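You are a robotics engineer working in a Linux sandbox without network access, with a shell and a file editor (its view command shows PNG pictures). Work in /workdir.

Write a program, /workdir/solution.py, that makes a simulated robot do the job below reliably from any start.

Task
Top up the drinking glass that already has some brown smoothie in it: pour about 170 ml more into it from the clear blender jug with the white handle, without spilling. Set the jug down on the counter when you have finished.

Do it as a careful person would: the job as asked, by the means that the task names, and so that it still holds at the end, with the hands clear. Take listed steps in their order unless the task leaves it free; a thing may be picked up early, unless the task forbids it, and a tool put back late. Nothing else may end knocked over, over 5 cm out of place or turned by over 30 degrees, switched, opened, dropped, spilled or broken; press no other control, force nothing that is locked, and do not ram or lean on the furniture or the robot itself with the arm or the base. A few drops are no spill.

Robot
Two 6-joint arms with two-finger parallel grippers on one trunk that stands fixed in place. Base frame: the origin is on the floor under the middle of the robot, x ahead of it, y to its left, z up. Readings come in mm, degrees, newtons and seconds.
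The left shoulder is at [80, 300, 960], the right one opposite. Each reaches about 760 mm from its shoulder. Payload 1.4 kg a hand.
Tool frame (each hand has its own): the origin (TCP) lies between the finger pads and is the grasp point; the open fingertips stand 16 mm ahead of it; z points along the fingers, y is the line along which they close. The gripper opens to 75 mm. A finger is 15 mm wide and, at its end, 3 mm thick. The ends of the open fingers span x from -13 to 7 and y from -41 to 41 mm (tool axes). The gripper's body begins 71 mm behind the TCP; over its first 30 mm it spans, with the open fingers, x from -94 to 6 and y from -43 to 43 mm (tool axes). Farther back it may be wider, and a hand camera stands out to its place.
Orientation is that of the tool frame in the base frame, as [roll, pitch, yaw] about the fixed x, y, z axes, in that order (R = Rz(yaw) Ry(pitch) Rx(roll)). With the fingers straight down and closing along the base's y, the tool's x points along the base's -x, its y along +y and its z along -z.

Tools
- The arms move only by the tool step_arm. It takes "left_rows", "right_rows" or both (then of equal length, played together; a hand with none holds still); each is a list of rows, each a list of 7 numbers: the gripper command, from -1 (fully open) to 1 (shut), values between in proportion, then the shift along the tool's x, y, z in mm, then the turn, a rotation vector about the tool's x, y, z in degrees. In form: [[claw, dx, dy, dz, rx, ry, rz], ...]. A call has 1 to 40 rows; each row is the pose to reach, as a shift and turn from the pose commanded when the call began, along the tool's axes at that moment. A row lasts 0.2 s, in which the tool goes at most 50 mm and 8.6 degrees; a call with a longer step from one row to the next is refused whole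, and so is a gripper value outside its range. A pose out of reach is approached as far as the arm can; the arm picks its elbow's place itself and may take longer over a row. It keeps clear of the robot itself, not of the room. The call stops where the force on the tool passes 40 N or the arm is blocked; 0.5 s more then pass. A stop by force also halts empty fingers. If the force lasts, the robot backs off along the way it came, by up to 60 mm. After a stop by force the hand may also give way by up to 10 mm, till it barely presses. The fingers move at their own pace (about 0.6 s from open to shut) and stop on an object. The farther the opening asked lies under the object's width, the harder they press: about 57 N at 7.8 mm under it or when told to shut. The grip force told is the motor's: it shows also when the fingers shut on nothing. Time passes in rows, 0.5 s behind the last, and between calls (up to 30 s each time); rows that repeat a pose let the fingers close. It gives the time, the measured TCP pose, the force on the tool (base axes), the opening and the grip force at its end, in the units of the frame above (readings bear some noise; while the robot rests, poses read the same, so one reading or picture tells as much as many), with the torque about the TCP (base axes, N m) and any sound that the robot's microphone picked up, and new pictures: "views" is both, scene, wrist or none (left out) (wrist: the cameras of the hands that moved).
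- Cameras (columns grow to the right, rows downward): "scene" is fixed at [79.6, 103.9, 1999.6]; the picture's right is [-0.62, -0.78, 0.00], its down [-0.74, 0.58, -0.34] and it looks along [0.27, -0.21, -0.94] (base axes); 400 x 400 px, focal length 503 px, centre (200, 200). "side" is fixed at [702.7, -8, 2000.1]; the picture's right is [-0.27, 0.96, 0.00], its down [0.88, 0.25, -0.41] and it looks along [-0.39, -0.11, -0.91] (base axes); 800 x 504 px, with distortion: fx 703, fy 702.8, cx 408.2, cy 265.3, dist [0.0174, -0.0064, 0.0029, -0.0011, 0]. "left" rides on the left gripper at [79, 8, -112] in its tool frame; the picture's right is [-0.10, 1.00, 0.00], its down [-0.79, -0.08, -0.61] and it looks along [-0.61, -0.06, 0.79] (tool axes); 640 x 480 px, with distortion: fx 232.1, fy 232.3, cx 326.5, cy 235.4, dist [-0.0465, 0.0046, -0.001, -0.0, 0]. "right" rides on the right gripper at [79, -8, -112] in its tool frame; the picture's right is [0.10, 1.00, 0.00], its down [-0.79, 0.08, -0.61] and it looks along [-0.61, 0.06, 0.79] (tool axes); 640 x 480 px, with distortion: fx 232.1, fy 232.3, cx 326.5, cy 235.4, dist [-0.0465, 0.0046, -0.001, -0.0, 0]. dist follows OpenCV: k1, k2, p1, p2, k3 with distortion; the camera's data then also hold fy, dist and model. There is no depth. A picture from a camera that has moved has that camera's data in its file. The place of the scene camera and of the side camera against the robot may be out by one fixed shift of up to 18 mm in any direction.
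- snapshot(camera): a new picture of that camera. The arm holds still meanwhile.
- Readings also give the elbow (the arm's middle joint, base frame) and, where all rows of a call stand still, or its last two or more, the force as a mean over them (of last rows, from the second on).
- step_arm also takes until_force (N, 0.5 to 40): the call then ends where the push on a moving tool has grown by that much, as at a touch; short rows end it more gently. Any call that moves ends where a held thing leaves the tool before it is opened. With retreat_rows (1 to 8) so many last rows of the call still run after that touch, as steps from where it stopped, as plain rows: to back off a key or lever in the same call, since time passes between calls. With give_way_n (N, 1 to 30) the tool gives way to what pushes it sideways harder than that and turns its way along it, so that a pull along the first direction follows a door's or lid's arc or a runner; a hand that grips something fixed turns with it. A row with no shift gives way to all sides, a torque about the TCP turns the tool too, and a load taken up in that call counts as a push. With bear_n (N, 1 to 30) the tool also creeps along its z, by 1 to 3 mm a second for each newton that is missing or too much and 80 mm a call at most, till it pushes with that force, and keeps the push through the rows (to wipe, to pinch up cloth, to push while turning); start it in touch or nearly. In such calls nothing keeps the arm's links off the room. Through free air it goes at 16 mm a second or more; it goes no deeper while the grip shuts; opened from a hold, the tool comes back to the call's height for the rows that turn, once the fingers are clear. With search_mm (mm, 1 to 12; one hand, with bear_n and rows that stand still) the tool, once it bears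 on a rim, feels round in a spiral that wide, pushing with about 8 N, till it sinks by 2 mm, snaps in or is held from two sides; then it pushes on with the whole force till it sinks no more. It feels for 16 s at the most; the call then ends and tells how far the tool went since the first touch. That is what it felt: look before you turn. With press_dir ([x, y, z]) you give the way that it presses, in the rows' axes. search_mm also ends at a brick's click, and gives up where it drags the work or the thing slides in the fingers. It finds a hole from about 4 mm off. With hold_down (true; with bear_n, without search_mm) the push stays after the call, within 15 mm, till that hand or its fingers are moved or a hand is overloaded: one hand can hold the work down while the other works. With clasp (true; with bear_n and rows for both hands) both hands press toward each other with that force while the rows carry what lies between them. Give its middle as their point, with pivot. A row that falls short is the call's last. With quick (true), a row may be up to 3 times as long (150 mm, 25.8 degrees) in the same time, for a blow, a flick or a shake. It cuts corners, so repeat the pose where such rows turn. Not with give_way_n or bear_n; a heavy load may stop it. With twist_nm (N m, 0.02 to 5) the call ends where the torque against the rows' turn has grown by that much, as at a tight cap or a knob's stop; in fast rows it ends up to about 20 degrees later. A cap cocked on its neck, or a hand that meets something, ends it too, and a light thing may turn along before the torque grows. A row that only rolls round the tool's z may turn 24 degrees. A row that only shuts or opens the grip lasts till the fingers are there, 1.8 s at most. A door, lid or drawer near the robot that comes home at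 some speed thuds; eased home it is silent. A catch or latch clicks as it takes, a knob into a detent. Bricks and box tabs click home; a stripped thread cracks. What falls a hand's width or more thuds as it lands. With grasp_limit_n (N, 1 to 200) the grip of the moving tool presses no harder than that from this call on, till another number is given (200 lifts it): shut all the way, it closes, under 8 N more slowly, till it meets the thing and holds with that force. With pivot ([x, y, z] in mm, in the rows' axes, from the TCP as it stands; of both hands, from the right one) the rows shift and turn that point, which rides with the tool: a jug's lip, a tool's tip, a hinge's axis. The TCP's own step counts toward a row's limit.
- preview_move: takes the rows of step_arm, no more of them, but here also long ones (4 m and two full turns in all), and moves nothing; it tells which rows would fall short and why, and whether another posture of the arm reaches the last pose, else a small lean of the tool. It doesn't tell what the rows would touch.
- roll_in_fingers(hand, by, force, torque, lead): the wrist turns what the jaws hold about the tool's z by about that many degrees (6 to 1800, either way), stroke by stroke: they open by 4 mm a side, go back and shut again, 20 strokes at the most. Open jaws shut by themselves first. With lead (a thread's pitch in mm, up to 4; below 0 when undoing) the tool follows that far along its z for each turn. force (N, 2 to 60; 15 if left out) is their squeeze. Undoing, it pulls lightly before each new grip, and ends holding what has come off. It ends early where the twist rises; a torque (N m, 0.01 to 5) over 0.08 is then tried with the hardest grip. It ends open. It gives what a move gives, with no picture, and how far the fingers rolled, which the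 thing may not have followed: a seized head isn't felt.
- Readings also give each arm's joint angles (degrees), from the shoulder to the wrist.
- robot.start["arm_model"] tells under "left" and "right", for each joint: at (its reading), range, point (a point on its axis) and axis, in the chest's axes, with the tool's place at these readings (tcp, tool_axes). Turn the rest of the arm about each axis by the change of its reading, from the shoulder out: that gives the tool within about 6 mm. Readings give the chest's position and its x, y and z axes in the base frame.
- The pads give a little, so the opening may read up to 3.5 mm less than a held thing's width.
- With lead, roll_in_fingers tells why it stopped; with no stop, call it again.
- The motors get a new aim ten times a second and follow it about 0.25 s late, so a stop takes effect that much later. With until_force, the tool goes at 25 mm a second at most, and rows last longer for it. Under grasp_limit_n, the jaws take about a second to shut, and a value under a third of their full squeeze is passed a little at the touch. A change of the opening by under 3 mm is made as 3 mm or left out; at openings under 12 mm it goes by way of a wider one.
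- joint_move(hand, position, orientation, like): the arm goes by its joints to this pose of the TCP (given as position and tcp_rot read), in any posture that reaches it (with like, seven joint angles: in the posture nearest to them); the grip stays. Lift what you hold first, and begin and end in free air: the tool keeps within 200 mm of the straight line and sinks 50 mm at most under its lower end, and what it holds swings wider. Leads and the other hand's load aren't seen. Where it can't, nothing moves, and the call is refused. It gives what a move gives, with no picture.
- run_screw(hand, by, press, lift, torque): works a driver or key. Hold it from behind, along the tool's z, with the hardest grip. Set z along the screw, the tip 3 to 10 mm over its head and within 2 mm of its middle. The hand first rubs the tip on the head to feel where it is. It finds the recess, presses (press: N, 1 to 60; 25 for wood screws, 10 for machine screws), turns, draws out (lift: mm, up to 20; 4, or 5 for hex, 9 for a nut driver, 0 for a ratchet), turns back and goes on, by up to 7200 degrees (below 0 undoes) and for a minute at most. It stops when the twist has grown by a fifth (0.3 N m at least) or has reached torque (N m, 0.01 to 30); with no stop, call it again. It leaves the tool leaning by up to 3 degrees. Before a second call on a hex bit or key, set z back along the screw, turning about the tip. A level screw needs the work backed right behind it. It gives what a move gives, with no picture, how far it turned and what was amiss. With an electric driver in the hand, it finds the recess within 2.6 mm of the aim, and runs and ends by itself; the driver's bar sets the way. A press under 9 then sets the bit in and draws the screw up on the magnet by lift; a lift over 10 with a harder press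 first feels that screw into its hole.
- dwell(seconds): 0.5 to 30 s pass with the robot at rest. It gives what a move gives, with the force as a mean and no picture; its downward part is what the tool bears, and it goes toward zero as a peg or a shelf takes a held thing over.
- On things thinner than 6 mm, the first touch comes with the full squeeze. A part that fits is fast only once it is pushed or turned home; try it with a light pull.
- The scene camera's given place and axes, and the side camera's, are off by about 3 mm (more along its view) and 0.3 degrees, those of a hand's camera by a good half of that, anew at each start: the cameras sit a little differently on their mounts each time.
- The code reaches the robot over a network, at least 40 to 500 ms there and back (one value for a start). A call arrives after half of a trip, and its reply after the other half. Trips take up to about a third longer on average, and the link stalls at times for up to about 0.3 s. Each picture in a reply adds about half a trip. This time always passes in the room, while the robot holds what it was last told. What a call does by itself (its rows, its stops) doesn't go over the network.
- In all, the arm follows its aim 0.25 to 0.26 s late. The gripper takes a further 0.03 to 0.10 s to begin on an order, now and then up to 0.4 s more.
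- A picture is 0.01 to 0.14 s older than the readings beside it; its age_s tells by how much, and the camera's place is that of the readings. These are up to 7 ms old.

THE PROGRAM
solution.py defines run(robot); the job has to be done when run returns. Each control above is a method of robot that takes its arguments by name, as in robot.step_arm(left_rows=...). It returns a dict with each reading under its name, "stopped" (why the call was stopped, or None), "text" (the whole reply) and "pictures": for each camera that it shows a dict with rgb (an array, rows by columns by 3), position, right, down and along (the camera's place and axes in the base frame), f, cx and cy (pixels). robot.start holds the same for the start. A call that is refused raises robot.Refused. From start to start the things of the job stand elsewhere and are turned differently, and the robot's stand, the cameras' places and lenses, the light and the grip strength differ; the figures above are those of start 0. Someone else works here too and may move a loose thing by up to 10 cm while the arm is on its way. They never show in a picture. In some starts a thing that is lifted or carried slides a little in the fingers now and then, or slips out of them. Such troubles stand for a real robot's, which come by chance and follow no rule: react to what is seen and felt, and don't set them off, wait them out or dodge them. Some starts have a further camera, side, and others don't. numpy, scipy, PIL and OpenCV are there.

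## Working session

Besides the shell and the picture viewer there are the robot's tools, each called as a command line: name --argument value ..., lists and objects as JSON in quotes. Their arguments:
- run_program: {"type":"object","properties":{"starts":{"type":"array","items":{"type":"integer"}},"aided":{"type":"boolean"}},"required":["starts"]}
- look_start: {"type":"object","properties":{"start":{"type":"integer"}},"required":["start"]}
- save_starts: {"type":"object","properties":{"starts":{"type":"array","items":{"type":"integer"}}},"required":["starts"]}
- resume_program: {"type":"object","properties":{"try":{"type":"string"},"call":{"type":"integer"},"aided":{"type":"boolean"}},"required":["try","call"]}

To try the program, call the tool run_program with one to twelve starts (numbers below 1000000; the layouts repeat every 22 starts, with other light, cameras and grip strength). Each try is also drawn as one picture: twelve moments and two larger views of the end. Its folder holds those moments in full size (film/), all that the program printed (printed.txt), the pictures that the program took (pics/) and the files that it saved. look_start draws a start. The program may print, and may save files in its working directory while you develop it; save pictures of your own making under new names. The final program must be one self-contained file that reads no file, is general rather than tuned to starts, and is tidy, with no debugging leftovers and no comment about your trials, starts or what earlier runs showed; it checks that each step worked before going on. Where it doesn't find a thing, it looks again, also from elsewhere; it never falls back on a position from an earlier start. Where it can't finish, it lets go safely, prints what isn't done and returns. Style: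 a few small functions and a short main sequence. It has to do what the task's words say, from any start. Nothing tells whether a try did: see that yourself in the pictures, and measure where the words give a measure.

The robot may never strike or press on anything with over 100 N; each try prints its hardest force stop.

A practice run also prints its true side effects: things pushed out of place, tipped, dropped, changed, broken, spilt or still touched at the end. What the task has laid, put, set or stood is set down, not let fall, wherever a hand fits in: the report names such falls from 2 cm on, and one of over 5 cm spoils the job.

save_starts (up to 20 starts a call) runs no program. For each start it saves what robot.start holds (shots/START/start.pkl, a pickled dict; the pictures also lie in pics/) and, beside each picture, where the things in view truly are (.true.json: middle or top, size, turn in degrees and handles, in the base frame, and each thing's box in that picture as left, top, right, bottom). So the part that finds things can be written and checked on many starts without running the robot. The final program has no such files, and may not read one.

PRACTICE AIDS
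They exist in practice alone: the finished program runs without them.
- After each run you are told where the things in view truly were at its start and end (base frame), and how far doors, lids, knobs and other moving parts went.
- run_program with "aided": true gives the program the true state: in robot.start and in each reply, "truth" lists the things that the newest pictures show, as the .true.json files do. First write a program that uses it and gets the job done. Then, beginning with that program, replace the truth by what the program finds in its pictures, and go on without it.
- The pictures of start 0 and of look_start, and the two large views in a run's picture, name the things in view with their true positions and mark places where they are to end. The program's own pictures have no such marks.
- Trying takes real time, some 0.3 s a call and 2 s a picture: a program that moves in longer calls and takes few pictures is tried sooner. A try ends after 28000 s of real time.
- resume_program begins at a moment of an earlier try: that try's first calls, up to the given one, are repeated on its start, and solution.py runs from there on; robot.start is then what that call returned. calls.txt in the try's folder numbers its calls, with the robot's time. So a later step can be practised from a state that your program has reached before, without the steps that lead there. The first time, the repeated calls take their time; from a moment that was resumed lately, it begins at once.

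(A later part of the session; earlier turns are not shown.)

```bash
cd /workdir; cat src/e_see.py src/f_hold.py
```

```text
HANDLE_KNOTS = np.array([(-67, 230), (-82, 232), (-96.5, 228), (-107, 216), (-113.4, 200), (-115.2, 180), (-113, 160.5),
                         (-108.2, 141), (-101.7, 123), (-92, 107), (-79, 95), (-60, 85)])
HANDLE_CURVE = CubicSpline(np.arange(12), np.insert(HANDLE_KNOTS, 1, 0, axis=1))
HANDLE, HANDLE_WAY = HANDLE_CURVE(np.arange(0.5, 10.6, 0.5)), unit(HANDLE_CURVE(np.arange(0.5, 10.6, 0.5), 1))
JUG_SHAPE = (45.3, 49.3, 0.064)
GLASS_SHAPE = (7.3, 30.0, 0.09)
Things = namedtuple("Things", "jug level glass depth")


def radius(shape, z):
    """Inner radius of a vessel; shape is its floor's height, the radius there and the wall's slope."""
    return shape[1] + shape[2] * (z - shape[0])


def volume(shape, level):
    """Millilitres in an upright vessel."""
    a, b = shape[1], radius(shape, level)
    return np.pi * (level - shape[0]) * (a * a + a * b + b * b) / 3000


def wall(shape, angles, z):
    r = radius(shape, z)
    return np.stack(np.broadcast_arrays(r * np.cos(angles), r * np.sin(angles), z), -1)


def arc(shape, angles, height):
    """Points along a vessel's wall at height(angle), and their way there."""
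    here, ahead = (wall(shape, a, height(a)) for a in (angles, angles + 0.01))
    return np.c_[here, unit(ahead - here)]


def column_outline(eye, up, level, shape=JUG_SHAPE):
    """Outline of the smoothie in a vessel's own axes: sides, floor, and the surface's near and far edge."""
    def surface(angles):
        lean = up[0] * np.cos(angles) + up[1] * np.sin(angles)
        return np.maximum((level - lean * radius(shape, 0)) / (up[2] + shape[2] * lean), shape[0])

    facing, fan = np.arctan2(eye[1], eye[0]), np.linspace(-0.8, 0.8, 9)
    half = np.arccos(min(radius(shape, level) / np.hypot(*eye[:2]), 0.7))
    angles = facing + np.repeat([half, -half], 6)
    z = shape[0] + (surface(angles) - shape[0]) * np.tile(np.linspace(0.08, 0.92, 6), 2)
    sides = wall(shape, angles, z)
    return np.vstack([np.c_[sides, wall(shape, angles, z + 1) - sides],
                      arc(shape, facing + fan * half, lambda _: shape[0]),
                      arc(shape, facing + fan * half, surface),
                      arc(shape, facing + np.pi + fan * (np.pi - half), surface)])


def handle_outline(eye, *_):
    out = unit(np.cross(HANDLE_WAY, HANDLE - eye))
    out = out * np.hypot(7 * norm(out[:, ::2]), 10 * out[:, 1])[:, None]
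    return np.vstack([np.c_[HANDLE + out, HANDLE_WAY], np.c_[HANDLE - out, HANDLE_WAY]])


def jug_outline(eye, up, level):
    return np.vstack([handle_outline(eye), column_outline(eye, up, level)])


def glass_outline(eye, up, level):
    angles = np.arange(14) * np.pi / 7 + np.arctan2(eye[1], eye[0])
    rim = arc((0, GLASS_RADIUS, 0), angles, lambda _: GLASS_TOP - COUNTER)
    return np.vstack([column_outline(eye, up, level, GLASS_SHAPE), rim])


def colours(pic):
    """Brightness and redness, on a log scale."""
    if "colours" not in pic:
        image = blur(np.log(pic["rgb"] + np.float32(8)), 0.7)
        pic["colours"] = np.dstack([image.mean(2), 1.5 * (image[..., 0] - image[..., 2])])
    return pic["colours"]


def draw(pic, outline, pose, level):
    """Pixels of an outline, and its way there."""
    p, R = pose
    lines = outline((pic["position"] - p) @ R, R[2], level)
    uv = project(pic, p + lines[:, :3] @ R.T)
    return uv, project(pic, p + (lines[:, :3] + lines[:, 3:]) @ R.T) - uv


def edges(pic, uv, way, reach):
    """Edge strength across an outline, at steps of half a pixel out to reach pixels; and the way across."""
    across, steps = unit(way)[:, ::-1] * [1, -1], np.arange(-2 * reach - 2, 2 * reach + 3) / 2
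    along = np.linspace(-4.5, 4.5, 7)[:, None, None] * way[:, None, None]
    spots = uv[:, None, None] + along + steps[:, None] * across[:, None, None]
    band = sample(colours(pic), spots).mean(1)
    strength = np.tanh(norm(band[:, 4:] - band[:, :-4]) / 0.15)
    seen = in_view(pic, spots[:, 3, 2:-2])
    usual = (strength * seen).sum(1, keepdims=True) / (seen.sum(1, keepdims=True) + 1e-6)
    return (strength - usual) * seen, across


def fit(pics, outline, pose, level, spread, pivot=np.zeros(3), reach=40):
    """Lay an outline on the pictures' edges. Spread: likely change of place, turn about pivot, and level."""
    def state(x):
        R = turn(x[3:6], 1)
        return compose(pose, (x[:3] + pivot - R @ pivot, R)), level + x[6]

    random, x, spread = np.random.default_rng(0), np.zeros(7), np.array(spread) + 1e-4
    for scale in (1, 0.4, 0.15):
        tables, slopes = [], []
        for pic in pics:
            uv, way = draw(pic, outline, *state(x))
            table, across = edges(pic, uv, way, reach)
            moved = np.array([draw(pic, outline, *state(x + d))[0] for d in 0.1 * np.eye(7)])
            tables.append(table)
            slopes.append(20 * ((moved - uv) * across).sum(2))
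        table, slope = np.vstack(tables), np.hstack(slopes)
        step, cover = np.zeros(7), np.diag(spread * scale) ** 2
        for soft in (6 * scale, 4 * scale, 3 * scale, 2 * scale, 1 * scale, 0.1):
            tries = random.multivariate_normal(step, cover, 800)
            spots = np.dstack(np.broadcast_arrays(tries @ slope + 2 * reach, np.arange(len(table))))
            scores = sample(cv2.GaussianBlur(table, (25, 1), soft), spots).sum(1)
            best = tries[np.argsort((((x + tries) / spread) ** 2).sum(1) / 4 - scores)[:30]]
            step, cover = best.mean(0), 1.5 * np.cov(best.T) + 0.03 * cover
        x = x + step
    return (*state(x), scores.max() / max(20, table.any(1).sum()))


def brownness(pic):
    """How much darker and redder than the counter each pixel is, from 0 to 1."""
    near = MAP[100:330:5, 150:650:5]
    uv = project(pic, near)
    good = in_view(pic, uv) & (norm(near - pic["position"]) < 3.2 * (pic["position"][2] - COUNTER))
    light, red = np.moveaxis(colours(pic) - np.median(sample(blur(colours(pic), 2), uv)[good], 0), -1, 0)
    return np.clip(red / 0.3, 0, 1) * np.clip((-light - 0.1) / 0.4, 0, 1)


def column_map(pics, shape, level):
    """For places on the counter, how well a brown column there fits all the pictures."""
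    places, total, count = MAP[50:350:4, 100:700:4], 0, 0.3
    r, middle = radius(shape, level), places + EZ * (shape[0] + level) / 2
    for pic in pics:
        brown = blur(brownness(pic), 1)
        view = unit(middle - pic["position"])
        right = unit(np.cross(view, EZ))
        up = np.cross(right, view)
        up = up * ((level - shape[0]) / 2 * up[..., 2:] + r * abs(view[..., 2:]))

        def mean(spots):
            return np.mean([sample(brown, project(pic, middle + a * r * right + b * up)) for a, b in spots], 0)

        inside = mean([(a, b) for a in (-0.75, -0.3, 0.3, 0.75) for b in (-0.5, 0, 0.5)])
        outside = mean([(1.35, 0), (-1.35, 0), (1.3, -0.6), (-1.3, -0.6), (0.5, -1.5), (-0.5, -1.5)])
        seen = in_view(pic, project(pic, middle))
        total, count = total + seen * np.log(0.15 + inside * (1 - outside) ** 2), count + seen
    return places, np.exp((total + 0.3 * np.log(0.15)) / count) * (count > 2)


def handle_scores(pics, p):
    """For each way that the spout may point, how well the handle's outline meets edges."""
    yaws, scores = np.arange(0, 360, 3), np.zeros(120)
    for i, yaw in enumerate(yaws):
        for pic in pics:
            table = edges(pic, *draw(pic, handle_outline, (p, turn(EZ, yaw)), 0), 8)[0]
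            scores[i] += table[:, 14:19].max(1).mean()
    return yaws, scores


def find_column(pics, outline, shape, level, taken=()):
    """The best of the places where such a brown column may stand: pose, level, score."""
    (places, scores), fits = column_map(pics, shape, level), []
    for place in taken:
        scores[norm(places - place) < 100] = 0
    for _ in range(4):
        place = places[np.unravel_index(scores.argmax(), scores.shape)]
        scores[norm(places - place) < 40] = 0
        fits.append(fit(pics, outline, (place, np.eye(3)), level, [15, 15, 0, 0, 0, 0, 14]))
    return max(fits, key=lambda found: found[2])


def find_things(pics):
    """The jug and the glass, or None where the pictures do not show both well."""
    jug, level, _ = find_column(pics, column_outline, JUG_SHAPE, 96)
    yaws, scores = handle_scores(pics, jug[0])
    jug, level, good = fit(pics, jug_outline, (jug[0], turn(EZ, yaws[scores.argmax()])), level, [5, 5, 0, 0, 0, 4, 4])
    glass, depth, fair = max((find_column(pics, glass_outline, GLASS_SHAPE, depth, [jug[0]]) for depth in (45, 80)),
                             key=lambda found: found[2])
    return Things(np.r_[jug[0][:2], bearing(jug[1][:, 0])], level, glass[0], depth) if min(good, fair) > 0.28 else None
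GRIP_POINT = np.array([-115.2, 0, 178])
LIP = np.array([75, 0, 245.0])
HOLD = np.array([-10, 0, -32.0])
LIFT, APPROACH = 42.0, 95.0
GRIPS = {(20, 0): 0, (10, 0): 0, (3, 0): 0.2, (30, 0): 0.3, (10, 25): 0.25, (3, 25): 0.4, (10, -10): 0.5, (3, -10): 0.6}
Step = namedtuple("Step", "cost arm grip yaw lookout")


def grip_pose(side, pitch, skew):
    """The tool in the jug's axes, from one side, with one finger well through the handle's loop."""
    R = aim(-(90 - skew) * side, pitch)
    return GRIP_POINT - R @ HOLD, R


def drawn_back(pose, by):
    return pose[0] - by * pose[1][:, 2], pose[1]


def mass_centre(jug, grip):
    """The middle of the load in the tool's axes; it runs toward the lip as the jug tilts."""
    return (np.array([0.2, 0, 0.3]) * tilt_of(jug) + 95 * EZ - grip[0]) @ grip[1]


def pour_pose(glass, yaw, tilt):
    """The jug with its lip over the glass, or beside it while it is still nearly upright."""
    R, (c, s, _) = turn(EZ, yaw) @ turn(EY, tilt), heading(tilt)
    lip = glass + EZ * max(GLASS_TOP - COUNTER + 32, LIFT + 245 * c - 17 * s)
    return lip - heading(yaw) * (7 + 1.3 * max(0, 52 - tilt)) - R @ LIP, R


def margin(arm, grip, jugs, glass):
    """Room left to the joint limits (degrees) and to the glass (mm) while the arm holds the jug in these poses."""
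    least = 40
    for jug in jugs:
        q = arm.joints(*compose(jug, grip))
        if min(least, slack(q)) <= 0:
            return 0
        strained = q - 10.5 * sag(arm.side, q, mass_centre(jug, grip))
        least = min(least, slack(q), slack(strained), post_room(balls(arm, q), glass_post(glass)) - 5)
    return least


def reach_margin(arm, grip, jug, glass):
    """The same for taking the standing jug, or letting go of it."""
    least = margin(arm, grip, [upright(*jug, LIFT)], glass)
    for back in (0, APPROACH / 2, APPROACH) if least > 0 else ():
        q = arm.joints(*drawn_back(compose(upright(*jug), grip), back))
        least = min(least, slack(q), post_room(balls(arm, q), glass_post(glass)))
    return least


def penalty(room):
    return 3 / room if room > 1 else np.inf


def lookouts(arm, glass):
    """Places round the glass that this hand's camera can take: cost, joint angles, eye, way of looking, balls."""
    for around, distance, askew in product(range(80, 300, 10), (250, 300, 360, 430), (0, 12, -12, 24, -24)):
        eye, yaw = glass + distance * heading(around) + 130 * EZ, around + 180 + askew
        R = aim(yaw, np.degrees(np.arctan2(130, distance - 35)) - 2 + abs(askew) / 12)
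        q = arm.joints(eye - R @ [79, 8 * arm.side, -112], R)
        if slack(q) > 3:
            yield distance / 600 + abs(askew) / 200 + 1 / slack(q), q, eye, heading(yaw), balls(arm, q)


def best_lookout(arm, grip, yaw, glass, places):
    """Cost and joint angles of the place that best shows the glass and the tilted jug, clear of the pouring arm."""
    jugs = [pour_pose(glass, yaw, tilt) for tilt in (0, 30, 60, 80)]
    bodies = [np.vstack([balls(arm, arm.joints(*compose(jug, grip))), placed(jug, JUG_BALLS)]) for jug in jugs]
    best = (np.inf, None)
    for cost, q, eye, ahead, body in places:
        cost += (unit(glass - eye) @ heading(yaw)) ** 2
        ray = np.c_[np.linspace(eye, glass + 60 * EZ, 10), np.linspace(5, 35, 10)][:-2]
        if cost < best[0] and unit(jugs[2][0] - eye) @ ahead > 0.75 and ball_room(ray, np.vstack(bodies[2:])) > 0:
            best = min(best, (cost + penalty(ball_room(body, np.vstack(bodies)) - 20), q), key=lambda b: b[0])
    return best


def pour_steps(arm, grip, glass, places):
    """Ways that the spout may point while this hand pours, the jug being on the robot's side of the glass."""
    steps = []
    for yaw in range(-60, 101, 10):
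        cost = penalty(margin(arm, grip, [pour_pose(glass, yaw, tilt) for tilt in (80, 55, 30, 0)], glass) - 4)
        if cost < np.inf:
            view, lookout = best_lookout(arm, grip, yaw, glass, places)
            steps.append(Step(cost + view + max(0, abs(yaw) - 80) / 100, arm, grip, yaw, lookout))
    return sorted(steps, key=lambda step: step.cost)


def way_round(glass, a, b, count):
    """Poses from pose a (left out) to pose b, on a curve that passes the glass on the robot's side."""
    ends = [(np.hypot(*(p - glass)[:2]), bearing(p - glass) % 360, p[2] - glass[2]) for p, _ in (a, b)]
    curve = np.linspace(*ends, count + 1)[1:]
    return [(glass + r * heading(angle) + z * EZ, R) for (r, angle, z), (_, R) in zip(curve, between(a, b, count))]


def carry_cost(step, jug, glass):
    """Cost of carrying the jug from its place to where the pour begins."""
    swing = abs(bearing(jug - glass) % 360 - (step.yaw + 180))
    way = way_round(glass, upright(*jug, LIFT), pour_pose(glass, step.yaw, 0), 8)
    if swing > 135 or min(post_room(placed(pose, JUG_BALLS), glass_post(glass)) for pose in way) < 18:
        return np.inf
    return penalty(margin(step.arm, step.grip, way, glass)) + (swing / 110) ** 2


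def next_step(arms, things):
    """The first step of the best plan: a hand and a grip to pour with, or to turn the jug for another grip."""
    yaws, glass = things.jug[2] + np.arange(0, 360, 6), things.glass
    jugs = [np.r_[things.jug[:2], yaw] for yaw in yaws]
    best, turns = [Step(np.inf, None, None, 0, None)] * len(yaws), []
    places = {arm: list(lookouts(arm.other, glass)) for arm in arms}
    for arm, side, ((pitch, skew), extra) in product(arms, (1, -1), GRIPS.items()):
        grip = grip_pose(side, pitch, skew)
        room = np.array([reach_margin(arm, grip, jug, glass) for jug in jugs])
        safe = np.minimum(room, (np.minimum(np.roll(room, 1), np.roll(room, -1)) + room) / 2)
        costs = [1 + extra + penalty(r) for r in (room[0], *safe[1:])]
        pours = pour_steps(arm, grip, glass, places[arm]) if skew == 0 and pitch < 30 else []
        for i in np.flatnonzero(np.isfinite(costs)):
            for step in pours:
                if costs[i] + step.cost < best[i].cost:
                    step = step._replace(cost=costs[i] + step.cost + carry_cost(step, jugs[i], glass))
                    best[i] = min(best[i], step, key=lambda s: s.cost)
            for way in (1, -1):
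                k = (i + way) % len(yaws)
                while room[k] > 0:
                    turns.append((i, k, Step(costs[i] + penalty(room[k]), arm, grip, yaws[k], None)))
                    k = (k + way) % len(yaws)
    for i, k, step in turns * 3:
        if step.cost + best[k].cost < best[i].cost:
            best[i] = step._replace(cost=step.cost + best[k].cost)
    if best[0].arm is None:
        raise GiveUp("no hand can take the jug's handle and pour from here")
    return best[0]


def inspect_pose(step, things):
    """On the way to the handle, looking down at the jug and the counter."""
    arm, posts = step.arm, all_posts(things)
    handle, R = compose(upright(*things.jug), step.grip)
    near = handle - 110 * heading(bearing(R[:, 2])) + 30 * EZ
    for p in np.linspace(near, arm.pose(rest_pose(arm))[0], 15):
        q = arm.joints(p, aim(bearing(handle - p), 38))
        if slack(q) > 5 and post_room(balls(arm, q), posts) > 25:
            return q
    return rest_pose(arm)
```

```bash
cd /workdir; cat src/g_act.py src/h_main.py; cat dbg.py; cat lg.sh mk.sh
```

```text
AMOUNT = 170.0
GAUGE_BIAS = 1.5
OPEN, AJAR, SHUT = -1, -0.25, 1
INSIDE = np.random.default_rng(0).uniform([-62, -62, JUG_SHAPE[0]], [62, 62, JUG_HEIGHT], (40000, 3))
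SPECK = np.ptp(INSIDE, axis=0).prod() / len(INSIDE) / 1000
INSIDE = INSIDE[norm(INSIDE[:, :2]) < radius(JUG_SHAPE, INSIDE[:, 2])]


def surface_height(millilitres, up):
    """How far this much smoothie reaches along the vertical, given in the jug's axes."""
    return np.sort(INSIDE @ up)[int(millilitres / SPECK)]


def brim_tilt(millilitres):
    """The tilt at which this much smoothie comes up to the spout."""
    for tilt in np.arange(30, 88, 0.5):
        up = turn(EY, tilt)[2]
        if surface_height(max(millilitres, 0), up) > (LIP - 10 * EX) @ up:
            break
    return tilt


def locate(arms):
    """The jug and the glass as seen from where the hands are now, or None."""
    pics = [arm.look() for arm in arms]
    return find_things([pic for pic in pics if pic["placed"]] + [snap(arms[0].robot, "scene")])


def survey(arms, known):
    """Draw both hands back and find the things; look from elsewhere till they show."""
    for view in range(6):
        for arm in arms:
            travel(arm, rest_pose(arm, view), all_posts(known) if known else [])
        things = locate(arms)
        if things:
            return things
    raise GiveUp("the jug and the glass are not both to be seen")


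def inspect(step, things):
    """Go near the handle and see that nothing has been moved meanwhile."""
    travel(step.arm, inspect_pose(step, things), all_posts(things))
    seen = locate((step.arm, step.arm.other))
    if not seen or max(norm(seen.jug[:2] - things.jug[:2]), norm(seen.glass - things.glass)) > 15:
        raise Retry("the things are no longer where they were")
    return seen


def reach_handle(step, things):
    """Bring the open fingers round the handle, sighting it on the way. Returns the jug's pose."""
    arm, jug = step.arm, upright(*things.jug)
    arm.grip(AJAR)
    travel(arm, arm.joints(*drawn_back(compose(jug, step.grip), APPROACH)), all_posts(things))
    for back in (APPROACH, 72):
        arm.line(*drawn_back(compose(jug, step.grip), back))
        arm.settle()
        jug, _, score = fit([arm.look(False)], jug_outline, jug, things.level, [6, 6, 4, 1, 1, 3, 1], GRIP_POINT)
        if score < 0.2:
            raise Retry("the handle is not before the hand")
    arm.line(*compose(jug, step.grip), step=20)
    arm.settle()
    return jug


def lip_of(jug):
    return jug[0] + jug[1] @ LIP


class Load:
    """The jug in one hand; grip is the tool in the jug's axes, as last seen."""

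    def __init__(self, step, level, home):
        self.arm, self.grip, self.planned, self.home, self.target = step.arm, step.grip, step.grip, home, home
        self.content, self.trouble = volume(JUG_SHAPE, level), None

    def pose(self):
        return compose(self.arm.pose(), undo(self.grip))

    def held(self):
        return self.arm.gap > 8

    def joints(self, jug, weight):
        """Joint angles for this pose; at the joints' limits the jug's turn gives way first, its place last."""
        def misfit(q):
            p, R = compose(self.arm.pose(q), undo(self.grip))
            return np.r_[p - jug[0], rotvec(R @ jug[1].T) * [3, 3, 0.5]]

        q = self.arm.joints(*compose(jug, self.grip))
        give = weight * sag(self.arm.side, q, self.arm.centre)
        low, high = LOW + 1 + np.maximum(give, 0), HIGH - 1 + np.minimum(give, 0)
        return least_squares(misfit, np.clip(q, low + 0.1, high - 0.1), bounds=(low, high)).x

    def move(self, jug, share=1.0, gain=0.5):
        """Bring the jug to this pose, bearing this share of its weight."""
        arm, self.target, weight = self.arm, jug, share * (5 + 0.0103 * self.content)
        arm.centre = mass_centre(jug, self.grip)
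        try:
            arm.go(self.joints(jug, weight), weight)
        except Retry as trouble:
            self.trouble = trouble
        arm.trim = arm.trim + gain * (arm.goal - arm.q)

    def sight(self, pic):
        """The jug's pose by the other hand's picture and the scene camera's; None where they do not show it."""
        pics, best = [pic, snap(self.arm.robot, "scene")], (0.18, None)
        for grip, swing, doubt in ((self.grip, 3, 0), (self.planned, 8, 0.02)):
            guess = compose(self.arm.pose(), undo(grip))
            level = surface_height(self.content, guess[1][2])
            jug, _, score = fit(pics, jug_outline, guess, level, [4, 4, 6, swing, swing, swing, 3], GRIP_POINT)
            best = max(best, (score - doubt, jug), key=lambda seen: seen[0])
        return best[1]

    def check(self, pic=None):
        """See how the jug sits in the fingers."""
        jug = self.sight(pic or self.arm.other.look(False))
        if jug:
            self.grip = compose(undo(jug), self.arm.pose())
        return jug

    def require_firm(self):
        shift, swing = self.grip[0] - self.planned[0], rotvec(self.grip[1] @ self.planned[1].T)
        if self.trouble or not self.held() or norm(shift) > 25 or norm(swing) > 21:
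            raise self.trouble or Retry("the jug has slipped in the fingers")


def pick_up(load):
    load.arm.grip(SHUT)
    load.require_firm()
    start = load.pose()
    for share, lift in ((0.3, 1), (0.6, 3), (0.88, 5), (1, 25)):
        load.move(raised(start, lift), share, 0)
    for _ in range(2):
        load.check()
        load.require_firm()
        load.move(raised(load.home, LIFT))


def carry(load, glass, jug):
    """Carry the jug round the glass to this pose, stopping for a look at it after each stride."""
    for pose in way_round(glass, load.target, jug, strides(load.target, jug)):
        load.move(pose)
        load.check()
        yield


class Watch:
    """The free hand's camera at its lookout. Keeps the glass's place and level as this camera has them."""

    def __init__(self, load, lookout, things):
        self.arm, self.glass, self.depth = load.arm.other, things.glass, things.depth
        travel(self.arm, lookout, glass_post(self.glass), [placed(load.pose(), JUG_BALLS)])
        self.arm.settle()
        self.look(True)

    def look(self, anew):
        """Millilitres in the glass. Anew, the camera's place and the glass's are found afresh."""
        if anew:
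            self.view = self.arm.look()
        else:
            self.view = dict(self.view, rgb=snap(self.arm.robot, self.arm.name)["rgb"])
            del self.view["colours"]
        spread = [6, 6, 3, 0, 0, 0, 2] if anew else [1, 1, 1, 0, 0, 0, 6]
        glass, self.depth, score = fit([self.view], glass_outline, (self.glass, np.eye(3)), self.depth, spread)
        if score < 0.2:
            raise Retry("the glass is not to be seen where it was")
        self.glass = glass[0] if anew else self.glass
        return volume(GLASS_SHAPE, self.depth - GAUGE_BIAS)


def take_aim(load, watch, yaw):
    """Tilt the jug till the smoothie is nearly at the spout, with the lip over the glass."""
    last = brim_tilt(load.content) - 6
    for i, tilt in enumerate([*np.linspace(0, last, 7), *[last] * 6]):
        load.move(pour_pose(watch.glass, yaw, tilt))
        watch.look(True)
        jug = load.check(watch.view)
        load.require_firm()
        if not jug:
            break
        if i > 6 and norm(lip_of(jug) - lip_of(pour_pose(watch.glass, yaw, tilt))) < 9:
            return
    raise Retry("the lip is not seen to come to rest over the glass")


def hold_lip(load, watch):
    """Keep the lip over the glass should the jug slide a little in the fingers."""
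    guess, jug = load.pose(), load.sight(watch.view)
    if not jug or norm(lip_of(jug) - lip_of(load.target)) > 25:
        raise Retry("the jug has shifted over the glass")
    load.grip = (load.grip[0] - 0.3 * (lip_of(jug) - lip_of(guess)) @ guess[1], load.grip[1])
    load.require_firm()


def pour(load, watch, yaw, goal):
    """Tilt on, keeping a gentle stream, till the glass is about to hold the goal; then stop the stream."""
    tilt, amount, rate = tilt_of(load.target), watch.look(False), 0
    total, limit = load.content + amount, brim_tilt(load.content + amount - goal) + 6
    while amount + 0.9 * rate < goal:
        hold_lip(load, watch)
        tilt += np.clip(0.07 * (np.clip((goal - amount) / 5, 7, 18) - rate), -3, 1.2)
        if tilt > limit:
            raise Retry("the level in the glass does not rise as it should")
        then, had = load.arm.time, amount
        load.move(pour_pose(watch.glass, yaw, tilt), gain=0.3)
        amount = watch.look(False)
        rate, load.content = (amount - had) / (load.arm.time - then), total - amount
    for _ in range(2):
        load.move(pour_pose(watch.glass, yaw, tilt - 5))


def fill_glass(load, step, things, goal):
    """Pour under the other hand's eye till the glass holds the goal, and right the jug again."""
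    glass = things.glass
    try:
        watch = Watch(load, step.lookout, things)
        glass = watch.glass
        take_aim(load, watch, step.yaw)
        for _ in range(3):
            if watch.look(False) < goal - 8:
                pour(load, watch, step.yaw, goal)
    finally:
        tilt = tilt_of(load.target)
        for tilt in np.linspace(tilt, 0, int(tilt / 11) + 2)[1:]:
            load.move(pour_pose(glass, step.yaw, tilt))
        travel(step.arm.other, rest_pose(step.arm.other), glass_post(glass), [placed(load.pose(), JUG_BALLS)])


def put_down(load, glass):
    """Take the jug to its home, lower it onto the counter and hand its weight over."""
    load.check()
    for _ in carry(load, glass, raised(load.home, LIFT)):
        if not load.held():
            return
    for lift in (25, 14, 10):
        load.move(raised(load.home, lift))
    for lift in (5, 0):
        load.move(raised(load.home, lift), 1, 0)
    trim = load.arm.trim
    for share in (0.67, 0.33, 0):
        load.arm.trim = share * trim
        load.move(load.home, share, 0)


def let_go(arm):
    arm.weight, arm.trim = 0.0, np.zeros(6)
    arm.grip(AJAR)
    arm.line(*drawn_back(arm.pose(), APPROACH))


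def use_jug(step, things, goal):
    """Take the jug, pour from it or turn it for a better grip, and set it down again whatever happens."""
    jug = reach_handle(step, things)
    load = Load(step, things.level, upright(*jug[0][:2], bearing(jug[1][:, 0])))
    try:
        pick_up(load)
        if step.lookout is None:
            load.home = upright(*jug[0][:2], step.yaw)
        else:
            for _ in carry(load, things.glass, pour_pose(things.glass, step.yaw, 0)):
                load.require_firm()
            fill_glass(load, step, things, goal)
    finally:
        if load.held() and load.arm.weight:
            put_down(load, things.glass)
        let_go(step.arm)
def run(robot):
    reference = speckles(robot.start["pictures"]["scene"])
    arms = left, right = Arm(robot, "left", reference), Arm(robot, "right", reference)
    left.other, right.other = right, left
    for arm in arms:
        if arm.q[2] > 105:
            arm.line(arm.pose()[0] + [-30, 0, 130], arm.pose()[1])
    things = survey(arms, None)
    goal = volume(GLASS_SHAPE, things.depth) + AMOUNT
    for attempt in range(8):
        if volume(GLASS_SHAPE, things.depth) > goal - 15:
            break
        try:
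            step = next_step(arms, things)
            things = inspect(step, things)
            use_jug(step, things, goal)
            if step.lookout is None:
                things = things._replace(jug=np.r_[things.jug[:2], step.yaw])
        except Retry as trouble:
            print("Again:", trouble)
        things = survey(arms, things)
import builtins,pickle,traceback
np.set_printoptions(precision=1,suppress=True,linewidth=200)
def print(*a): builtins.print(*a,file=open('log.txt','a'),flush=True)
DBG={'t':0,'truth':[],'rec':[],'jug':None,'glass':None}
def true_jug(t):
    c=np.array(t['centre']);h=np.array(t['handles'][0])
    def res(x):
        R=turn(EZ,x[0])@turn(EY,x[1])@turn(EX,x[2])
        return np.r_[(c+R@[-90,0,54]-h)/0.5,((bearing(R[:,0])-t['yaw']+180)%360-180)/0.3,(np.degrees(np.arccos(R[2,2]))-t['tilt'])/0.3]
    x=min((least_squares(res,[t['yaw'],s*t['tilt']+.1,0.1]) for s in (1,-1)),key=lambda r:r.cost).x
    R=turn(EZ,x[0])@turn(EY,x[1])@turn(EX,x[2]);return c-R@[-27,0,122.5],R
class Spy:
    def __init__(s,r): s.r=r;s.start=r.start;s.Refused=r.Refused;s.note(r.start)
    def note(s,rep):
        DBG['t']=rep.get('t',DBG['t'])
        if 't' in rep: DBG['rep']=rep
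        for t in rep.get('truth') or []:
            if 'jug' in t['name']: DBG['jug']=t
            if 'patterned' in t['name']: DBG['glass']=np.r_[t['centre'][:2],940]
        if rep.get('stopped'): print('  STOPPED',rep['t'],rep['stopped'])
        if 'thud' in rep.get('text',''): print('  SOUND',rep['t'],rep['text'][-200:])
    def __getattr__(s,k):
        def f(**a):
            if 'like' in a: DBG['cmd']=np.delete(a['like'],2)
            rep=getattr(s.r,k)(**a);s.note(rep);return rep
        return f
def wrap(owner,name,after):
    f=owner[name] if isinstance(owner,dict) else getattr(owner,name)
    def g(*a,**k):
        r=f(*a,**k);after(r,*a,**k);return r
    if isinstance(owner,dict): owner[name]=g
    else: setattr(owner,name,g)
def slim(p): return {k:v for k,v in p.items() if k!='colours'}
def tj():
    t=DBG['jug'];return f"true yaw {t['yaw']} tilt {t['tilt']} {t['centre']}" if t else ''
GL=globals();SC=[]
FITS=[];PICS={}
def a_fit(r,pics,outline,pose,level,*a,**k):
    SC.append(round(float(r[2]),2))
    for p in pics: PICS.setdefault(id(p['rgb']),p)
    FITS.append(dict(t=DBG['t'],pics=[id(p['rgb']) for p in pics],outline=outline.__name__,start=(pose,level),args=a,result=r,jug=DBG['jug'],glass=DBG['glass']))
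wrap(GL,'fit',a_fit)
_go=Arm.go
MOVES=[]
def go(s,*a,**k):
    q0=s.q.copy()
    try: _go(s,*a,**k)
    finally:
        w=s.weight*sag(s.side,s.goal,s.centre);rel=''
        if s.weight and DBG['jug'] and 'grip' in DBG:
            j=true_jug(DBG['jug']);g=compose(undo(j),s.pose());rel=f"inhand {g[0]-DBG['grip'][0]} {rotvec(DBG['grip'][1]@g[1].T)} foot {j[0][2]-940-50*np.sin(np.radians(tilt_of(j))):.0f}"
        MOVES.append((s.side,q0,s.goal.copy(),w,s.trim.copy(),s.q.copy(),s.weight,DBG.get('cmd')))
        builtins.print(f"{DBG['t']:.1f}",s.name[0],'goal',s.goal.round().astype(int),'q-goal',s.q-s.goal,'err',s.pose()[0]-s.pose(s.goal)[0],'w',round(s.weight,1),'gap',s.gap,DBG['rep'][s.name+'_grasp_force'],rel,file=open('moves.txt','a'))
Arm.go=go
def a_find(r,pics):
    if r:
        DBG.setdefault('first',r);DBG['last']=r
        if DBG['jug']: DBG['off']=r.glass-DBG['glass']
    print(f"{DBG['t']:.0f} find",len(pics),[[round(float(f['result'][2]),2) for f in FITS if f['outline']=='jug_outline'][-1],max(SC[-8:])],*( [r.jug,round(r.level,1),r.glass[:2],round(r.depth,1)] if r else [None]),tj(),DBG['glass'])
wrap(GL,'find_things',a_find)
def a_step(st,*a):
    z=st.grip[1][:,2];b=bearing(z);print(f"PLAN {st.arm.name[0].upper()}{'+' if b<0 else '-'} p{np.degrees(np.arcsin(-z[2])):.0f} s{90-abs(b):.0f} {'POUR' if st.lookout is not None else 'turn'} {(st.yaw+180)%360-180:.0f} ({st.cost:.2f})");DBG['grip']=st.grip
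wrap(GL,'next_step',a_step)
wrap(GL,'reach_handle',lambda r,*a:print(f"{DBG['t']:.0f} reach",SC[-2:],r[0],round(bearing(r[1][:,0])),tj()))
def terr(j):
    if not DBG['jug']: return ''
    T=true_jug(DBG['jug']);return f"err {j[0]-T[0]-DBG['off']} {rotvec(T[1].T@j[1])}"
def lip_true():
    if not DBG['jug']: return ''
    j=true_jug(DBG['jug']);return j[0]+j[1]@LIP-DBG['glass']
def a_sight(j,s,pic):
    FITS[-1]['all']=FITS[-1]['pics'];FITS[-1]['planned']=compose(s.arm.pose(),undo(s.planned));w=DBG.get('w')
    if not j: return print(f"{DBG['t']:.0f} sight None",SC[-2:],tj())
    g=compose(undo(j),s.arm.pose());tt=DBG['jug'] and DBG['jug']['tilt']
    if w and pic is w.view: print(f"{DBG['t']:.1f} lip",SC[-3:],int(pic['placed']),f"{w.depth:.1f} ml {volume(GLASS_SHAPE,w.depth-GAUGE_BIAS):.0f} tilt {tilt_of(s.target):.1f} {tilt_of(j):.1f}",tt,'seen',lip_of(j)-w.glass,'true',lip_true(),g[0]-DBG['grip'][0],rotvec(DBG['grip'][1]@g[1].T))
    else: print(f"{DBG['t']:.0f} check",SC[-2:],'gap',s.arm.gap,g[0]-DBG['grip'][0],rotvec(DBG['grip'][1]@g[1].T),terr(j),tt)
wrap(Load,'sight',a_sight)
wrap(Watch,'look',lambda r,w,a:DBG.update(w=w))
_pour=pour
def pour(load,watch,yaw,goal):
    print(f"{DBG['t']:.0f} POUR brim {brim_tilt(load.content)} have {volume(GLASS_SHAPE,watch.depth-GAUGE_BIAS):.0f} goal {goal:.0f}");DBG['w']=watch;_pour(load,watch,yaw,goal)
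wrap(GL,'fill_glass',lambda r,*a:print(f"{DBG['t']:.0f} filled {DBG['w'].depth:.1f} ml {volume(GLASS_SHAPE,DBG['w'].depth-GAUGE_BIAS):.0f}"))
_run=run
def run(robot):
    try: _run(Spy(robot))
    except Exception: print(*traceback.format_exc().splitlines()[-1:],[f.name for f in traceback.extract_tb(__import__('sys').exc_info()[2])],SC[-2:])
    a,b=DBG.get('first'),DBG.get('last')
    print('END',DBG['t'],a and f'glass +{volume(GLASS_SHAPE,b.depth)-volume(GLASS_SHAPE,a.depth):.0f} jug -{volume(JUG_SHAPE,a.level)-volume(JUG_SHAPE,b.level):.0f}')
    pickle.dump((FITS,{k:{n:cv2.imencode('.png',v)[1] if n in ('rgb','gripper') else v for n,v in slim(p).items()} for k,p in PICS.items()}),open('rec.pkl','wb'))
    pickle.dump(MOVES,open('moves.pkl','wb'))
#!/bin/bash
# lg.sh RUNNO [pattern]: condensed logs
for d in runs/$1*; do echo "== $d"; grep -E "${2:-PLAN|Again|POUR|filled|END|STOP|SOUND|run_path|Error|None}" $d/log.txt | cut -c1-${3:-150} | sed 's/  */ /g' | tr '\n' '|'; echo; done
#!/bin/bash
# mk.sh extra.py -> solution.py ; always refreshes S.py (library only)
for f in src/[a-y]_*.py; do cat $f; echo; echo; done > S.py
if [ -n "$1" ]; then cat S.py $1 > solution.py; fi
```

```bash
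cd /workdir; ls runs | tail -22; cat ps.py; cat pm.py; for s in 7 8; do d=$(ls -d runs/036_*${s}* | head -1); echo $d; ls $d; done
```

```text
032_start21
032_start4
033_start21
034_start21
035_start0
035_start1
035_start10
035_start2
035_start21
035_start4
036_start11
036_start12
036_start3
036_start5
036_start6
036_start7
036_start8
036_start9
037_start0
037_start10
037_start2
037_start21
import sys,glob,re,numpy as np
for d in sorted(sum([glob.glob(f'runs/{a}*') for a in sys.argv[1:]],[])):
    prev=None;print('==',d)
    for l in open(d+'/moves.txt'):
        m=re.search(r'^([\d.]+) (\w).* w ([\d.]+) gap ([\d.]+) ([\d.]+) inhand \[(.*?)\] \[(.*?)\] foot (-?\d+)',l)
        if not m:
            continue
        t,w,gap,f=[float(m[i]) for i in (1,3,4,5)];p=np.array(m[6].split(),float);r=np.array(m[7].split(),float)
        if prev and t-prev[0]<14 and w>3.5 and (np.linalg.norm(r-prev[4])>7 or abs(gap-prev[1])>1.2 or f<40):
            print(f'  {t} {m[2]} gap {prev[1]}->{gap} F {f} foot {prev[5]}->{m[8]} dp {np.round(p-prev[3])} dr {np.round(r-prev[4])}')
        prev=(t,gap,f,p,r,m[8])
from devs import *
import glob,sys
rows=[]
for d in sorted(sum([glob.glob(f'runs/{a}*') for a in sys.argv[1:]],[])):
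    M=pickle.load(open(d+'/moves.pkl','rb'));last={}
    for side,q0,goal,w,trim,q,weight,cmd in M:
        pc=last.get(side);last[side]=cmd
        if weight>7 and pc is not None and cmd is not None and abs(q-goal).max()>0: rows.append((d,side,q0,goal,w,trim,q,weight,cmd,pc))
pickle.dump(rows,open('v/mv.pkl','wb'))
q0,goal,w,trim,q,cmd,pc=[np.array([r[i] for r in rows]) for i in (2,3,4,5,6,8,9)]
e=q-cmd-w;dq=q-q0
print(len(rows))
for j in range(6):
    out=[]
    for lo,hi in ((-99,-8),(-8,-3),(-3,-1),(-1,-.3),(-.3,.3),(.3,1),(1,3),(3,8),(8,99)):
        m=(dq[:,j]>lo)&(dq[:,j]<=hi);out.append(f"{e[m,j].mean():5.2f}±{e[m,j].std():.2f}" if m.sum()>5 else '     -    ')
    print(j,f'sag {w[:,j].mean():5.1f}',*out)
z=np.array([forward(r[1],r[6])[0][2]-forward(r[1],r[3])[0][2] for r in rows]);print('z err',np.percentile(z,[1,5,25,50,75,95,99]))
runs/036_start7
calls.txt
film
film.png
log.txt
moves.pkl
moves.txt
pics
printed.txt
rec.pkl
solution.py
runs/036_start8
calls.txt
film
film.png
log.txt
moves.pkl
moves.txt
pics
printed.txt
rec.pkl
solution.py
```

```bash
cd /workdir; ./lg.sh 036 "PLAN|Again|POUR|filled|END|STOP|SOUND|run_path|Error|None" 130; grep -n "HOLD\|APPROACH" src_v1/*.py
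```

```text
== runs/036_start11
PLAN L+ p10 s0 POUR 30 (2.73)|74 POUR brim 67.5 have 100 goal 276|114 filled 86.5 ml 275|END 144.8 glass +164 jug -168|
== runs/036_start12
PLAN L+ p10 s0 POUR 40 (3.11)|Again: the jug has slipped in the fingers|PLAN L+ p10 s0 POUR 40 (2.99)|92 POUR brim 69.0 have 103 goal 277|Again: the jug has shifted over the glass|PLAN L+ p10 s0 POUR 40 (3.01)|Again: the jug has slipped in the fingers|PLAN L+ p10 s0 POUR 30 (2.96)|215 POUR brim 69.5 have 118 goal 277|252 filled 88.1 ml 282|END 272.8 glass +178 jug -167|
== runs/036_start3
6 find 3 [0.17, 0.44] None true yaw 124.0 tilt 0 [521.0, -297.0, 1063.0] [547. 56. 940.]|PLAN R+ p10 s0 POUR 80 (2.12)|84 POUR brim 69.5 have 102 goal 278|139 filled 88.4 ml 283|168 find 3 [0.17, 0.48] None true yaw 125.0 tilt 0 [518.0, -297.0, 1063.0] [547. 56. 940.]|176 find 3 [0.11, 0.22] None true yaw 125.0 tilt 0 [518.0, -297.0, 1063.0] [547. 56. 940.]|184 find 3 [0.18, 0.45] None true yaw 125.0 tilt 0 [518.0, -297.0, 1063.0] [547. 56. 940.]|192 find 3 [0.19, 0.48] None true yaw 125.0 tilt 0 [518.0, -297.0, 1063.0] [547. 56. 940.]|200 find 3 [0.12, 0.22] None true yaw 125.0 tilt 0 [518.0, -297.0, 1063.0] [547. 56. 940.]|209 find 3 [0.19, 0.45] None true yaw 125.0 tilt 0 [518.0, -297.0, 1063.0] [547. 56. 940.]|<run_path>.GiveUp: the jug and the glass are not both to be seen ['run', 'run', 'survey'] [0.45, 0.37]|END 208.7 glass +1 jug --9|
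== runs/036_start5
PLAN L- p3 s25 turn -61 (6.57)|21 find 3 [0.36, 0.25] None true yaw -102.0 tilt 0 [640.0, -109.0, 1063.0] [597. 157. 940.]|Again: the things are no longer where they were|PLAN L- p3 s25 turn -61 (6.39)|35 find 3 [0.36, 0.23] None true yaw -102.0 tilt 0 [640.0, -109.0, 1063.0] [597. 157. 940.]|Again: the things are no longer where they were|PLAN L- p3 s25 turn -61 (6.51)|49 find 3 [0.37, 0.24] None true yaw -102.0 tilt 0 [640.0, -109.0, 1063.0] [597. 157. 940.]|Again: the things are no longer where they were|PLAN L- p3 s25 turn -61 (6.38)|63 find 3 [0.37, 0.25] None true yaw -102.0 tilt 0 [640.0, -109.0, 1063.0] [597. 157. 940.]|Again: the things are no longer where they were|PLAN L- p3 s25 turn -61 (6.50)|76 find 3 [0.36, 0.28] None true yaw -102.0 tilt 0 [640.0, -109.0, 1063.0] [597. 157. 940.]|Again: the things are no longer where they were|PLAN L- p3 s25 turn -61 (6.45)|PLAN R- p10 s0 turn -60 (5.82)|PLAN R- p10 s25 turn 9 (4.70)|END 265.9 glass +-1 jug -0|
== runs/036_start6
PLAN R- p10 s0 POUR 10 (3.35)|67 POUR brim 67.0 have 100 goal 277|108 filled 88.5 ml 283|END 138.5 glass +177 jug -172|
== runs/036_start7
PLAN R+ p10 s25 turn 37 (4.73)|Again: the jug has slipped in the fingers|PLAN R+ p20 s0 turn 46 (4.68)|74 sight None [0.17, 0.17] true yaw -3.0 tilt 45 [598.0, -208.0, 1080.0]| STOPPED 75.8 stopped (right hand): the held thing left the tool; the commanded pose is now the measured one|76 sight None [0.06, 0.08] true yaw 31.0 tilt 88 [474.0, -299.0, 991.0]|Again: the jug has slipped in the fingers|82 find 3 [0.24, 0.44] None true yaw 30.0 tilt 88 [471.0, -301.0, 990.0] [698. 181. 940.]|89 find 3 [0.25, 0.43] None true yaw 30.0 tilt 88 [471.0, -301.0, 990.0] [698. 181. 940.]|95 find 3 [0.21, 0.44] None true yaw 30.0 tilt 88 [471.0, -301.0, 990.0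] [698. 181. 940.]|<run_path>.GiveUp: no hand can take the jug's handle and pour from here ['run', 'run', 'g', 'next_step'] [0.16, 0.17]|END 101.8 glass +2 jug -378|
== runs/036_start8
PLAN R+ p20 s0 turn 55 (4.21)|PLAN L+ p3 s0 POUR 30 (3.31)|114 filled 122.9 ml 446|PLAN L+ p3 s0 POUR 30 (3.11)|163 sight None [0.12, 0.19] true yaw 61.0 tilt 25 [509.0, -90.0, 1084.0]|164 sight None [0.15, 0.14] true yaw 37.0 tilt 15 [510.0, -56.0, 1077.0]|167 sight None [0.18, 0.19] true yaw 31.0 tilt 13 [507.0, -48.0, 1116.0]|168 sight None [0.17, 0.16] true yaw 37.0 tilt 14 [530.0, -86.0, 1108.0]|Again: the jug has slipped in the fingers|PLAN L+ p3 s0 POUR 30 (3.36)|212 sight None [0.17, 0.19] true yaw 21.0 tilt 15 [504.0, 61.0, 1108.0]|213 sight None [0.14, 0.18] true yaw 13.0 tilt 15 [509.0, 98.0, 1107.0]|Again: the jug has slipped in the fingers|PLAN R+ p20 s0 turn 60 (4.12)| STOPPED 263.2 stopped (right hand): the held thing left the tool; the commanded pose is now the measured one|Again: the right arm did not get there: stopped (right hand): the held thing left the tool; the commanded pose is now the measured|PLAN R+ p3 s0 turn 62 (4.55)|PLAN L+ p3 s0 POUR 30 (3.05)|343 sight None [0.18, 0.15] true yaw 15.0 tilt 24 [602.0, -131.0, 1096.0]|343 sight None [0.14, 0.12] true yaw 0.0 tilt 29 [599.0, -150.0, 1080.0]|Again: the jug has slipped in the fingers|PLAN R- p10 s25 turn 11 (4.41)|END 399.6 glass +0 jug -9|
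== runs/036_start9
PLAN L- p3 s-10 turn -136 (4.94)|PLAN L- p10 s0 POUR -60 (3.10)|120 POUR brim 70.5 have 101 goal 278|165 filled 87.6 ml 280|END 195.6 glass +177 jug -176|
src_v1/f_hold.py:3:LIFT, APPROACH = 42.0, 75.0
src_v1/f_hold.py:45:    for back in (0, APPROACH / 2, APPROACH) if least > 0 else ():
src_v1/g_act.py:53:    travel(arm, arm.joints(*drawn_back(compose(jug, step.grip), APPROACH)), all_posts(things))
src_v1/g_act.py:54:    for back in (APPROACH, 45):
src_v1/g_act.py:139:    arm.line(*drawn_back(arm.pose(arm.goal), APPROACH))
```

```bash
cd /workdir; python ps.py 035 036; awk '$1>55 && $1<80' runs/036_start7/moves.txt | cut -c1-230; grep -n "" runs/036_start7/calls.txt | sed -n '125,175p' | cut -c1-150
```

```text
== runs/035_start0
== runs/035_start1
== runs/035_start10
== runs/035_start2
== runs/035_start21
== runs/035_start4
  29.2 l gap 16.6->16.3 F 56.8 foot -0->14 dp [-0.  0.  2.] dr [7. 2. 3.]
  72.8 l gap 16.3->16.3 F 57.3 foot 0->14 dp [0. 1. 2.] dr [11.  4.  5.]
== runs/036_start11
== runs/036_start12
  29.4 l gap 17.7->16.3 F 54.0 foot 8->12 dp [1. 0. 2.] dr [  4.   1. -10.]
  30.9 l gap 16.3->15.6 F 51.8 foot 12->31 dp [ 2. -1.  0.] dr [8. 1. 4.]
  153.4 l gap 17.5->15.9 F 54.0 foot 8->3 dp [2. 3. 2.] dr [  3.   1. -13.]
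== runs/036_start3
== runs/036_start5
  114.1 l gap 16.8->17.2 F 52.0 foot -0->11 dp [-0. -3. -1.] dr [-9.  4. -8.]
== runs/036_start6
== runs/036_start7
  29.2 r gap 16.6->16.8 F 50.1 foot 1->17 dp [-2. -2.  4.] dr [9. 3. 9.]
  32.5 r gap 16.9->16.9 F 50.2 foot 65->44 dp [-1. -1.  0.] dr [3. 1. 7.]
  73.5 r gap 18.0->30.8 F 13.9 foot 22->7 dp [3. 3. 9.] dr [ 7. 24. -3.]
  75.8 r gap 30.8->0.0 F 33.6 foot 7->4 dp [-36. 179. -86.] dr [ 75.  15. -82.]
== runs/036_start8
  159.4 l gap 16.7->22.9 F 50.3 foot 0->1 dp [-1.  2.  4.] dr [ 6. 13. -3.]
  160.6 l gap 22.9->17.6 F 55.2 foot 1->59 dp [2. 0. 2.] dr [  0. -10.  -3.]
  162.8 l gap 17.6->27.7 F 2.1 foot 47->1 dp [-4.  6. -1.] dr [ 9. 22. -4.]
  164.1 l gap 27.7->18.7 F 55.3 foot 1->1 dp [-2. -1.  5.] dr [  1. -13. -17.]
  166.8 l gap 18.3->18.3 F 54.9 foot 4->43 dp [1. 0. 1.] dr [-4. -1. -6.]
  208.6 l gap 16.7->22.9 F 41.7 foot 33->10 dp [-2.  3. -2.] dr [ 18.  19. -12.]
  209.8 l gap 22.9->16.9 F 54.9 foot 10->9 dp [-5. -2.  4.] dr [ -3. -12. -16.]
  220.9 l gap 16.9->17.2 F 55.0 foot 41->36 dp [-2.  5.  2.] dr [10. -1.  7.]
  224.7 l gap 17.2->16.9 F 55.0 foot 36->46 dp [2. 2. 0.] dr [ 8.  1. -1.]
  262.1 r gap 16.7->23.3 F 45.7 foot 1->2 dp [-0. 10.  7.] dr [ 8. 17.  2.]
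  263.2 r gap 23.3->0.0 F 39.5 foot 2->-0 dp [57. 32. 54.] dr [ -7. -12.  30.]
  341.9 l gap 16.7->27.5 F 1.3 foot 0->0 dp [-2.  3. -0.] dr [ 6. 20. -0.]
  343.1 l gap 27.5->32.6 F 0.9 foot 0->1 dp [-2.  5.  9.] dr [ 13.  16. -16.]
  343.1 l gap 32.6->32.6 F 0.9 foot 1->22 dp [ 2. -2.  1.] dr [  6. -17. -37.]
  343.1 l gap 32.6->32.6 F 0.9 foot 22->2 dp [-3.  0.  2.] dr [  4.   5. -17.]
  343.1 l gap 32.6->32.6 F 0.9 foot 2->2 dp [0. 0. 0.] dr [0. 0. 0.]
  343.1 l gap 32.6->32.6 F 0.9 foot 2->2 dp [0. 0. 0.] dr [0. 0. 0.]
  343.1 l gap 32.6->32.6 F 0.9 foot 2->2 dp [0. 0. 0.] dr [0. 0. 0.]
  343.1 l gap 32.6->32.6 F 0.9 foot 2->2 dp [0. 0. 0.] dr [0. 0. 0.]
  345.3 l gap 32.6->16.5 F 55.0 foot 2->3 dp [ -2.  -7. -10.] dr [ 5. 11. -7.]
== runs/036_start9
58.5 r goal [ 31   9  71  60 140  42] q-goal [-0.   1.  -1.1  0.9 -0.8  0.3] err [ 1.7  2.9 -3. ] w 0.0 gap 46.5 0.1 
59.5 r goal [ 31   4  85  41 146  34] q-goal [ 0.1  0.7 -0.6  0.5 -0.7  0.5] err [ 1.8  3.8 -2.8] w 0.0 gap 46.5 0.1 
60.4 r goal [ 31   4  85  41 146  34] q-goal [ 0.1  0.7 -0.6  0.5 -0.7  0.5] err [ 1.8  3.8 -2.8] w 0.0 gap 46.5 0.0 
61.2 r goal [ 31   4  85  41 146  34] q-goal [ 0.   0.5 -0.3  0.4  0.3  0.2] err [ 0.7 -0.1 -1.8] w 0.0 gap 46.5 0.1 
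62.3 r goal [ 26   5  87  34 142  30] q-goal [ 0.1 -0.8 -0.3  0.3  1.1 -0.1] err [-3.4 -3.7  7.8] w 0.0 gap 46.5 0.1 
63.1 r goal [ 26   5  87  34 142  30] q-goal [-0.  -0.4  0.3 -0.3  0.1  0. ] err [-0.9 -1.   1.2] w 0.0 gap 46.5 0.0 
64.2 r goal [ 24   7  87  31 141  29] q-goal [ 0.1 -0.7  1.  -1.  -0.1 -0.3] err [-1.4 -0.2  1.2] w 0.0 gap 46.5 0.0 
65.1 r goal [ 23   8  87  29 139  28] q-goal [ 0.  -0.5  1.  -0.3 -0.  -0.3] err [-2.6 -0.8 -2.2] w 0.0 gap 46.5 0.1 
65.9 r goal [ 21  10  86  28 138  27] q-goal [-0.  -0.5  1.2 -0.  -0.2  0. ] err [-3.  -0.9 -4.8] w 0.0 gap 46.5 0.1 
66.8 r goal [ 21  10  86  28 138  27] q-goal [-0.   0.   0.3 -0.3 -0.2  0. ] err [ 0.5  0.4 -1.6] w 0.0 gap 46.5 0.0 
69.4 r goal [ 21  10  86  28 138  26] q-goal [ 0.1  0.1 -0.  -0.3 -0.1 -0.2] err [0.9 1.3 0.5] w 3.1 gap 17.8 50.4 inhand [15.  -4.5 -4.2] [ 0.2 -0.7  1. ] foot -0
70.3 r goal [ 21  10  85  28 138  26] q-goal [ 0.   0.2  0.  -0.4 -0.1  0. ] err [ 1.5  0.8 -0.6] w 6.1 gap 17.8 49.9 inhand [14.7 -4.8 -3.5] [ 0.4 -0.3  1.4] foot -0
71.2 r goal [ 21  10  85  29 138  26] q-goal [ 0.   0.1  0.4 -0.9 -0.2  0.1] err [ 1.8  1.2 -2.1] w 9.0 gap 17.8 49.9 inhand [15.2 -4.8 -3. ] [ 0.4 -0.1  1.3] foot -0
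72.0 r goal [ 21  11  79  34 138  26] q-goal [-0.1 -0.4  1.2 -2.  -0.2 -0.1] err [ 2.1  0.3 -0.1] w 10.2 gap 18.0 49.3 inhand [14.2 -5.1 -2.8] [0.7 0.2 1.2] foot 22
73.5 r goal [ 22  14  72  38 141  27] q-goal [-0.2 -0.2 -0.4 -2.9 -1.5  1.5] err [ 7.9  6.  10.7] w 10.2 gap 30.8 13.9 inhand [16.9 -1.7  5.9] [ 7.3 24.1 -1.9] foot 7
75.8 r goal [ 17   1  90   8 125  41] q-goal [0. 0. 0. 0. 0. 0.] err [0. 0. 0.] w 10.2 gap 0.0 33.6 inhand [-18.8 177.6 -79.7] [ 82.2  38.9 -84.3] foot 4
79.2 r goal [ 21  -5  95  10 129  41] q-goal [-0.3  0.5 -0.6 -0.3 -0.7 -0.1] err [3.2 0.9 1.5] w 0.0 gap 46.9 0.0 
```

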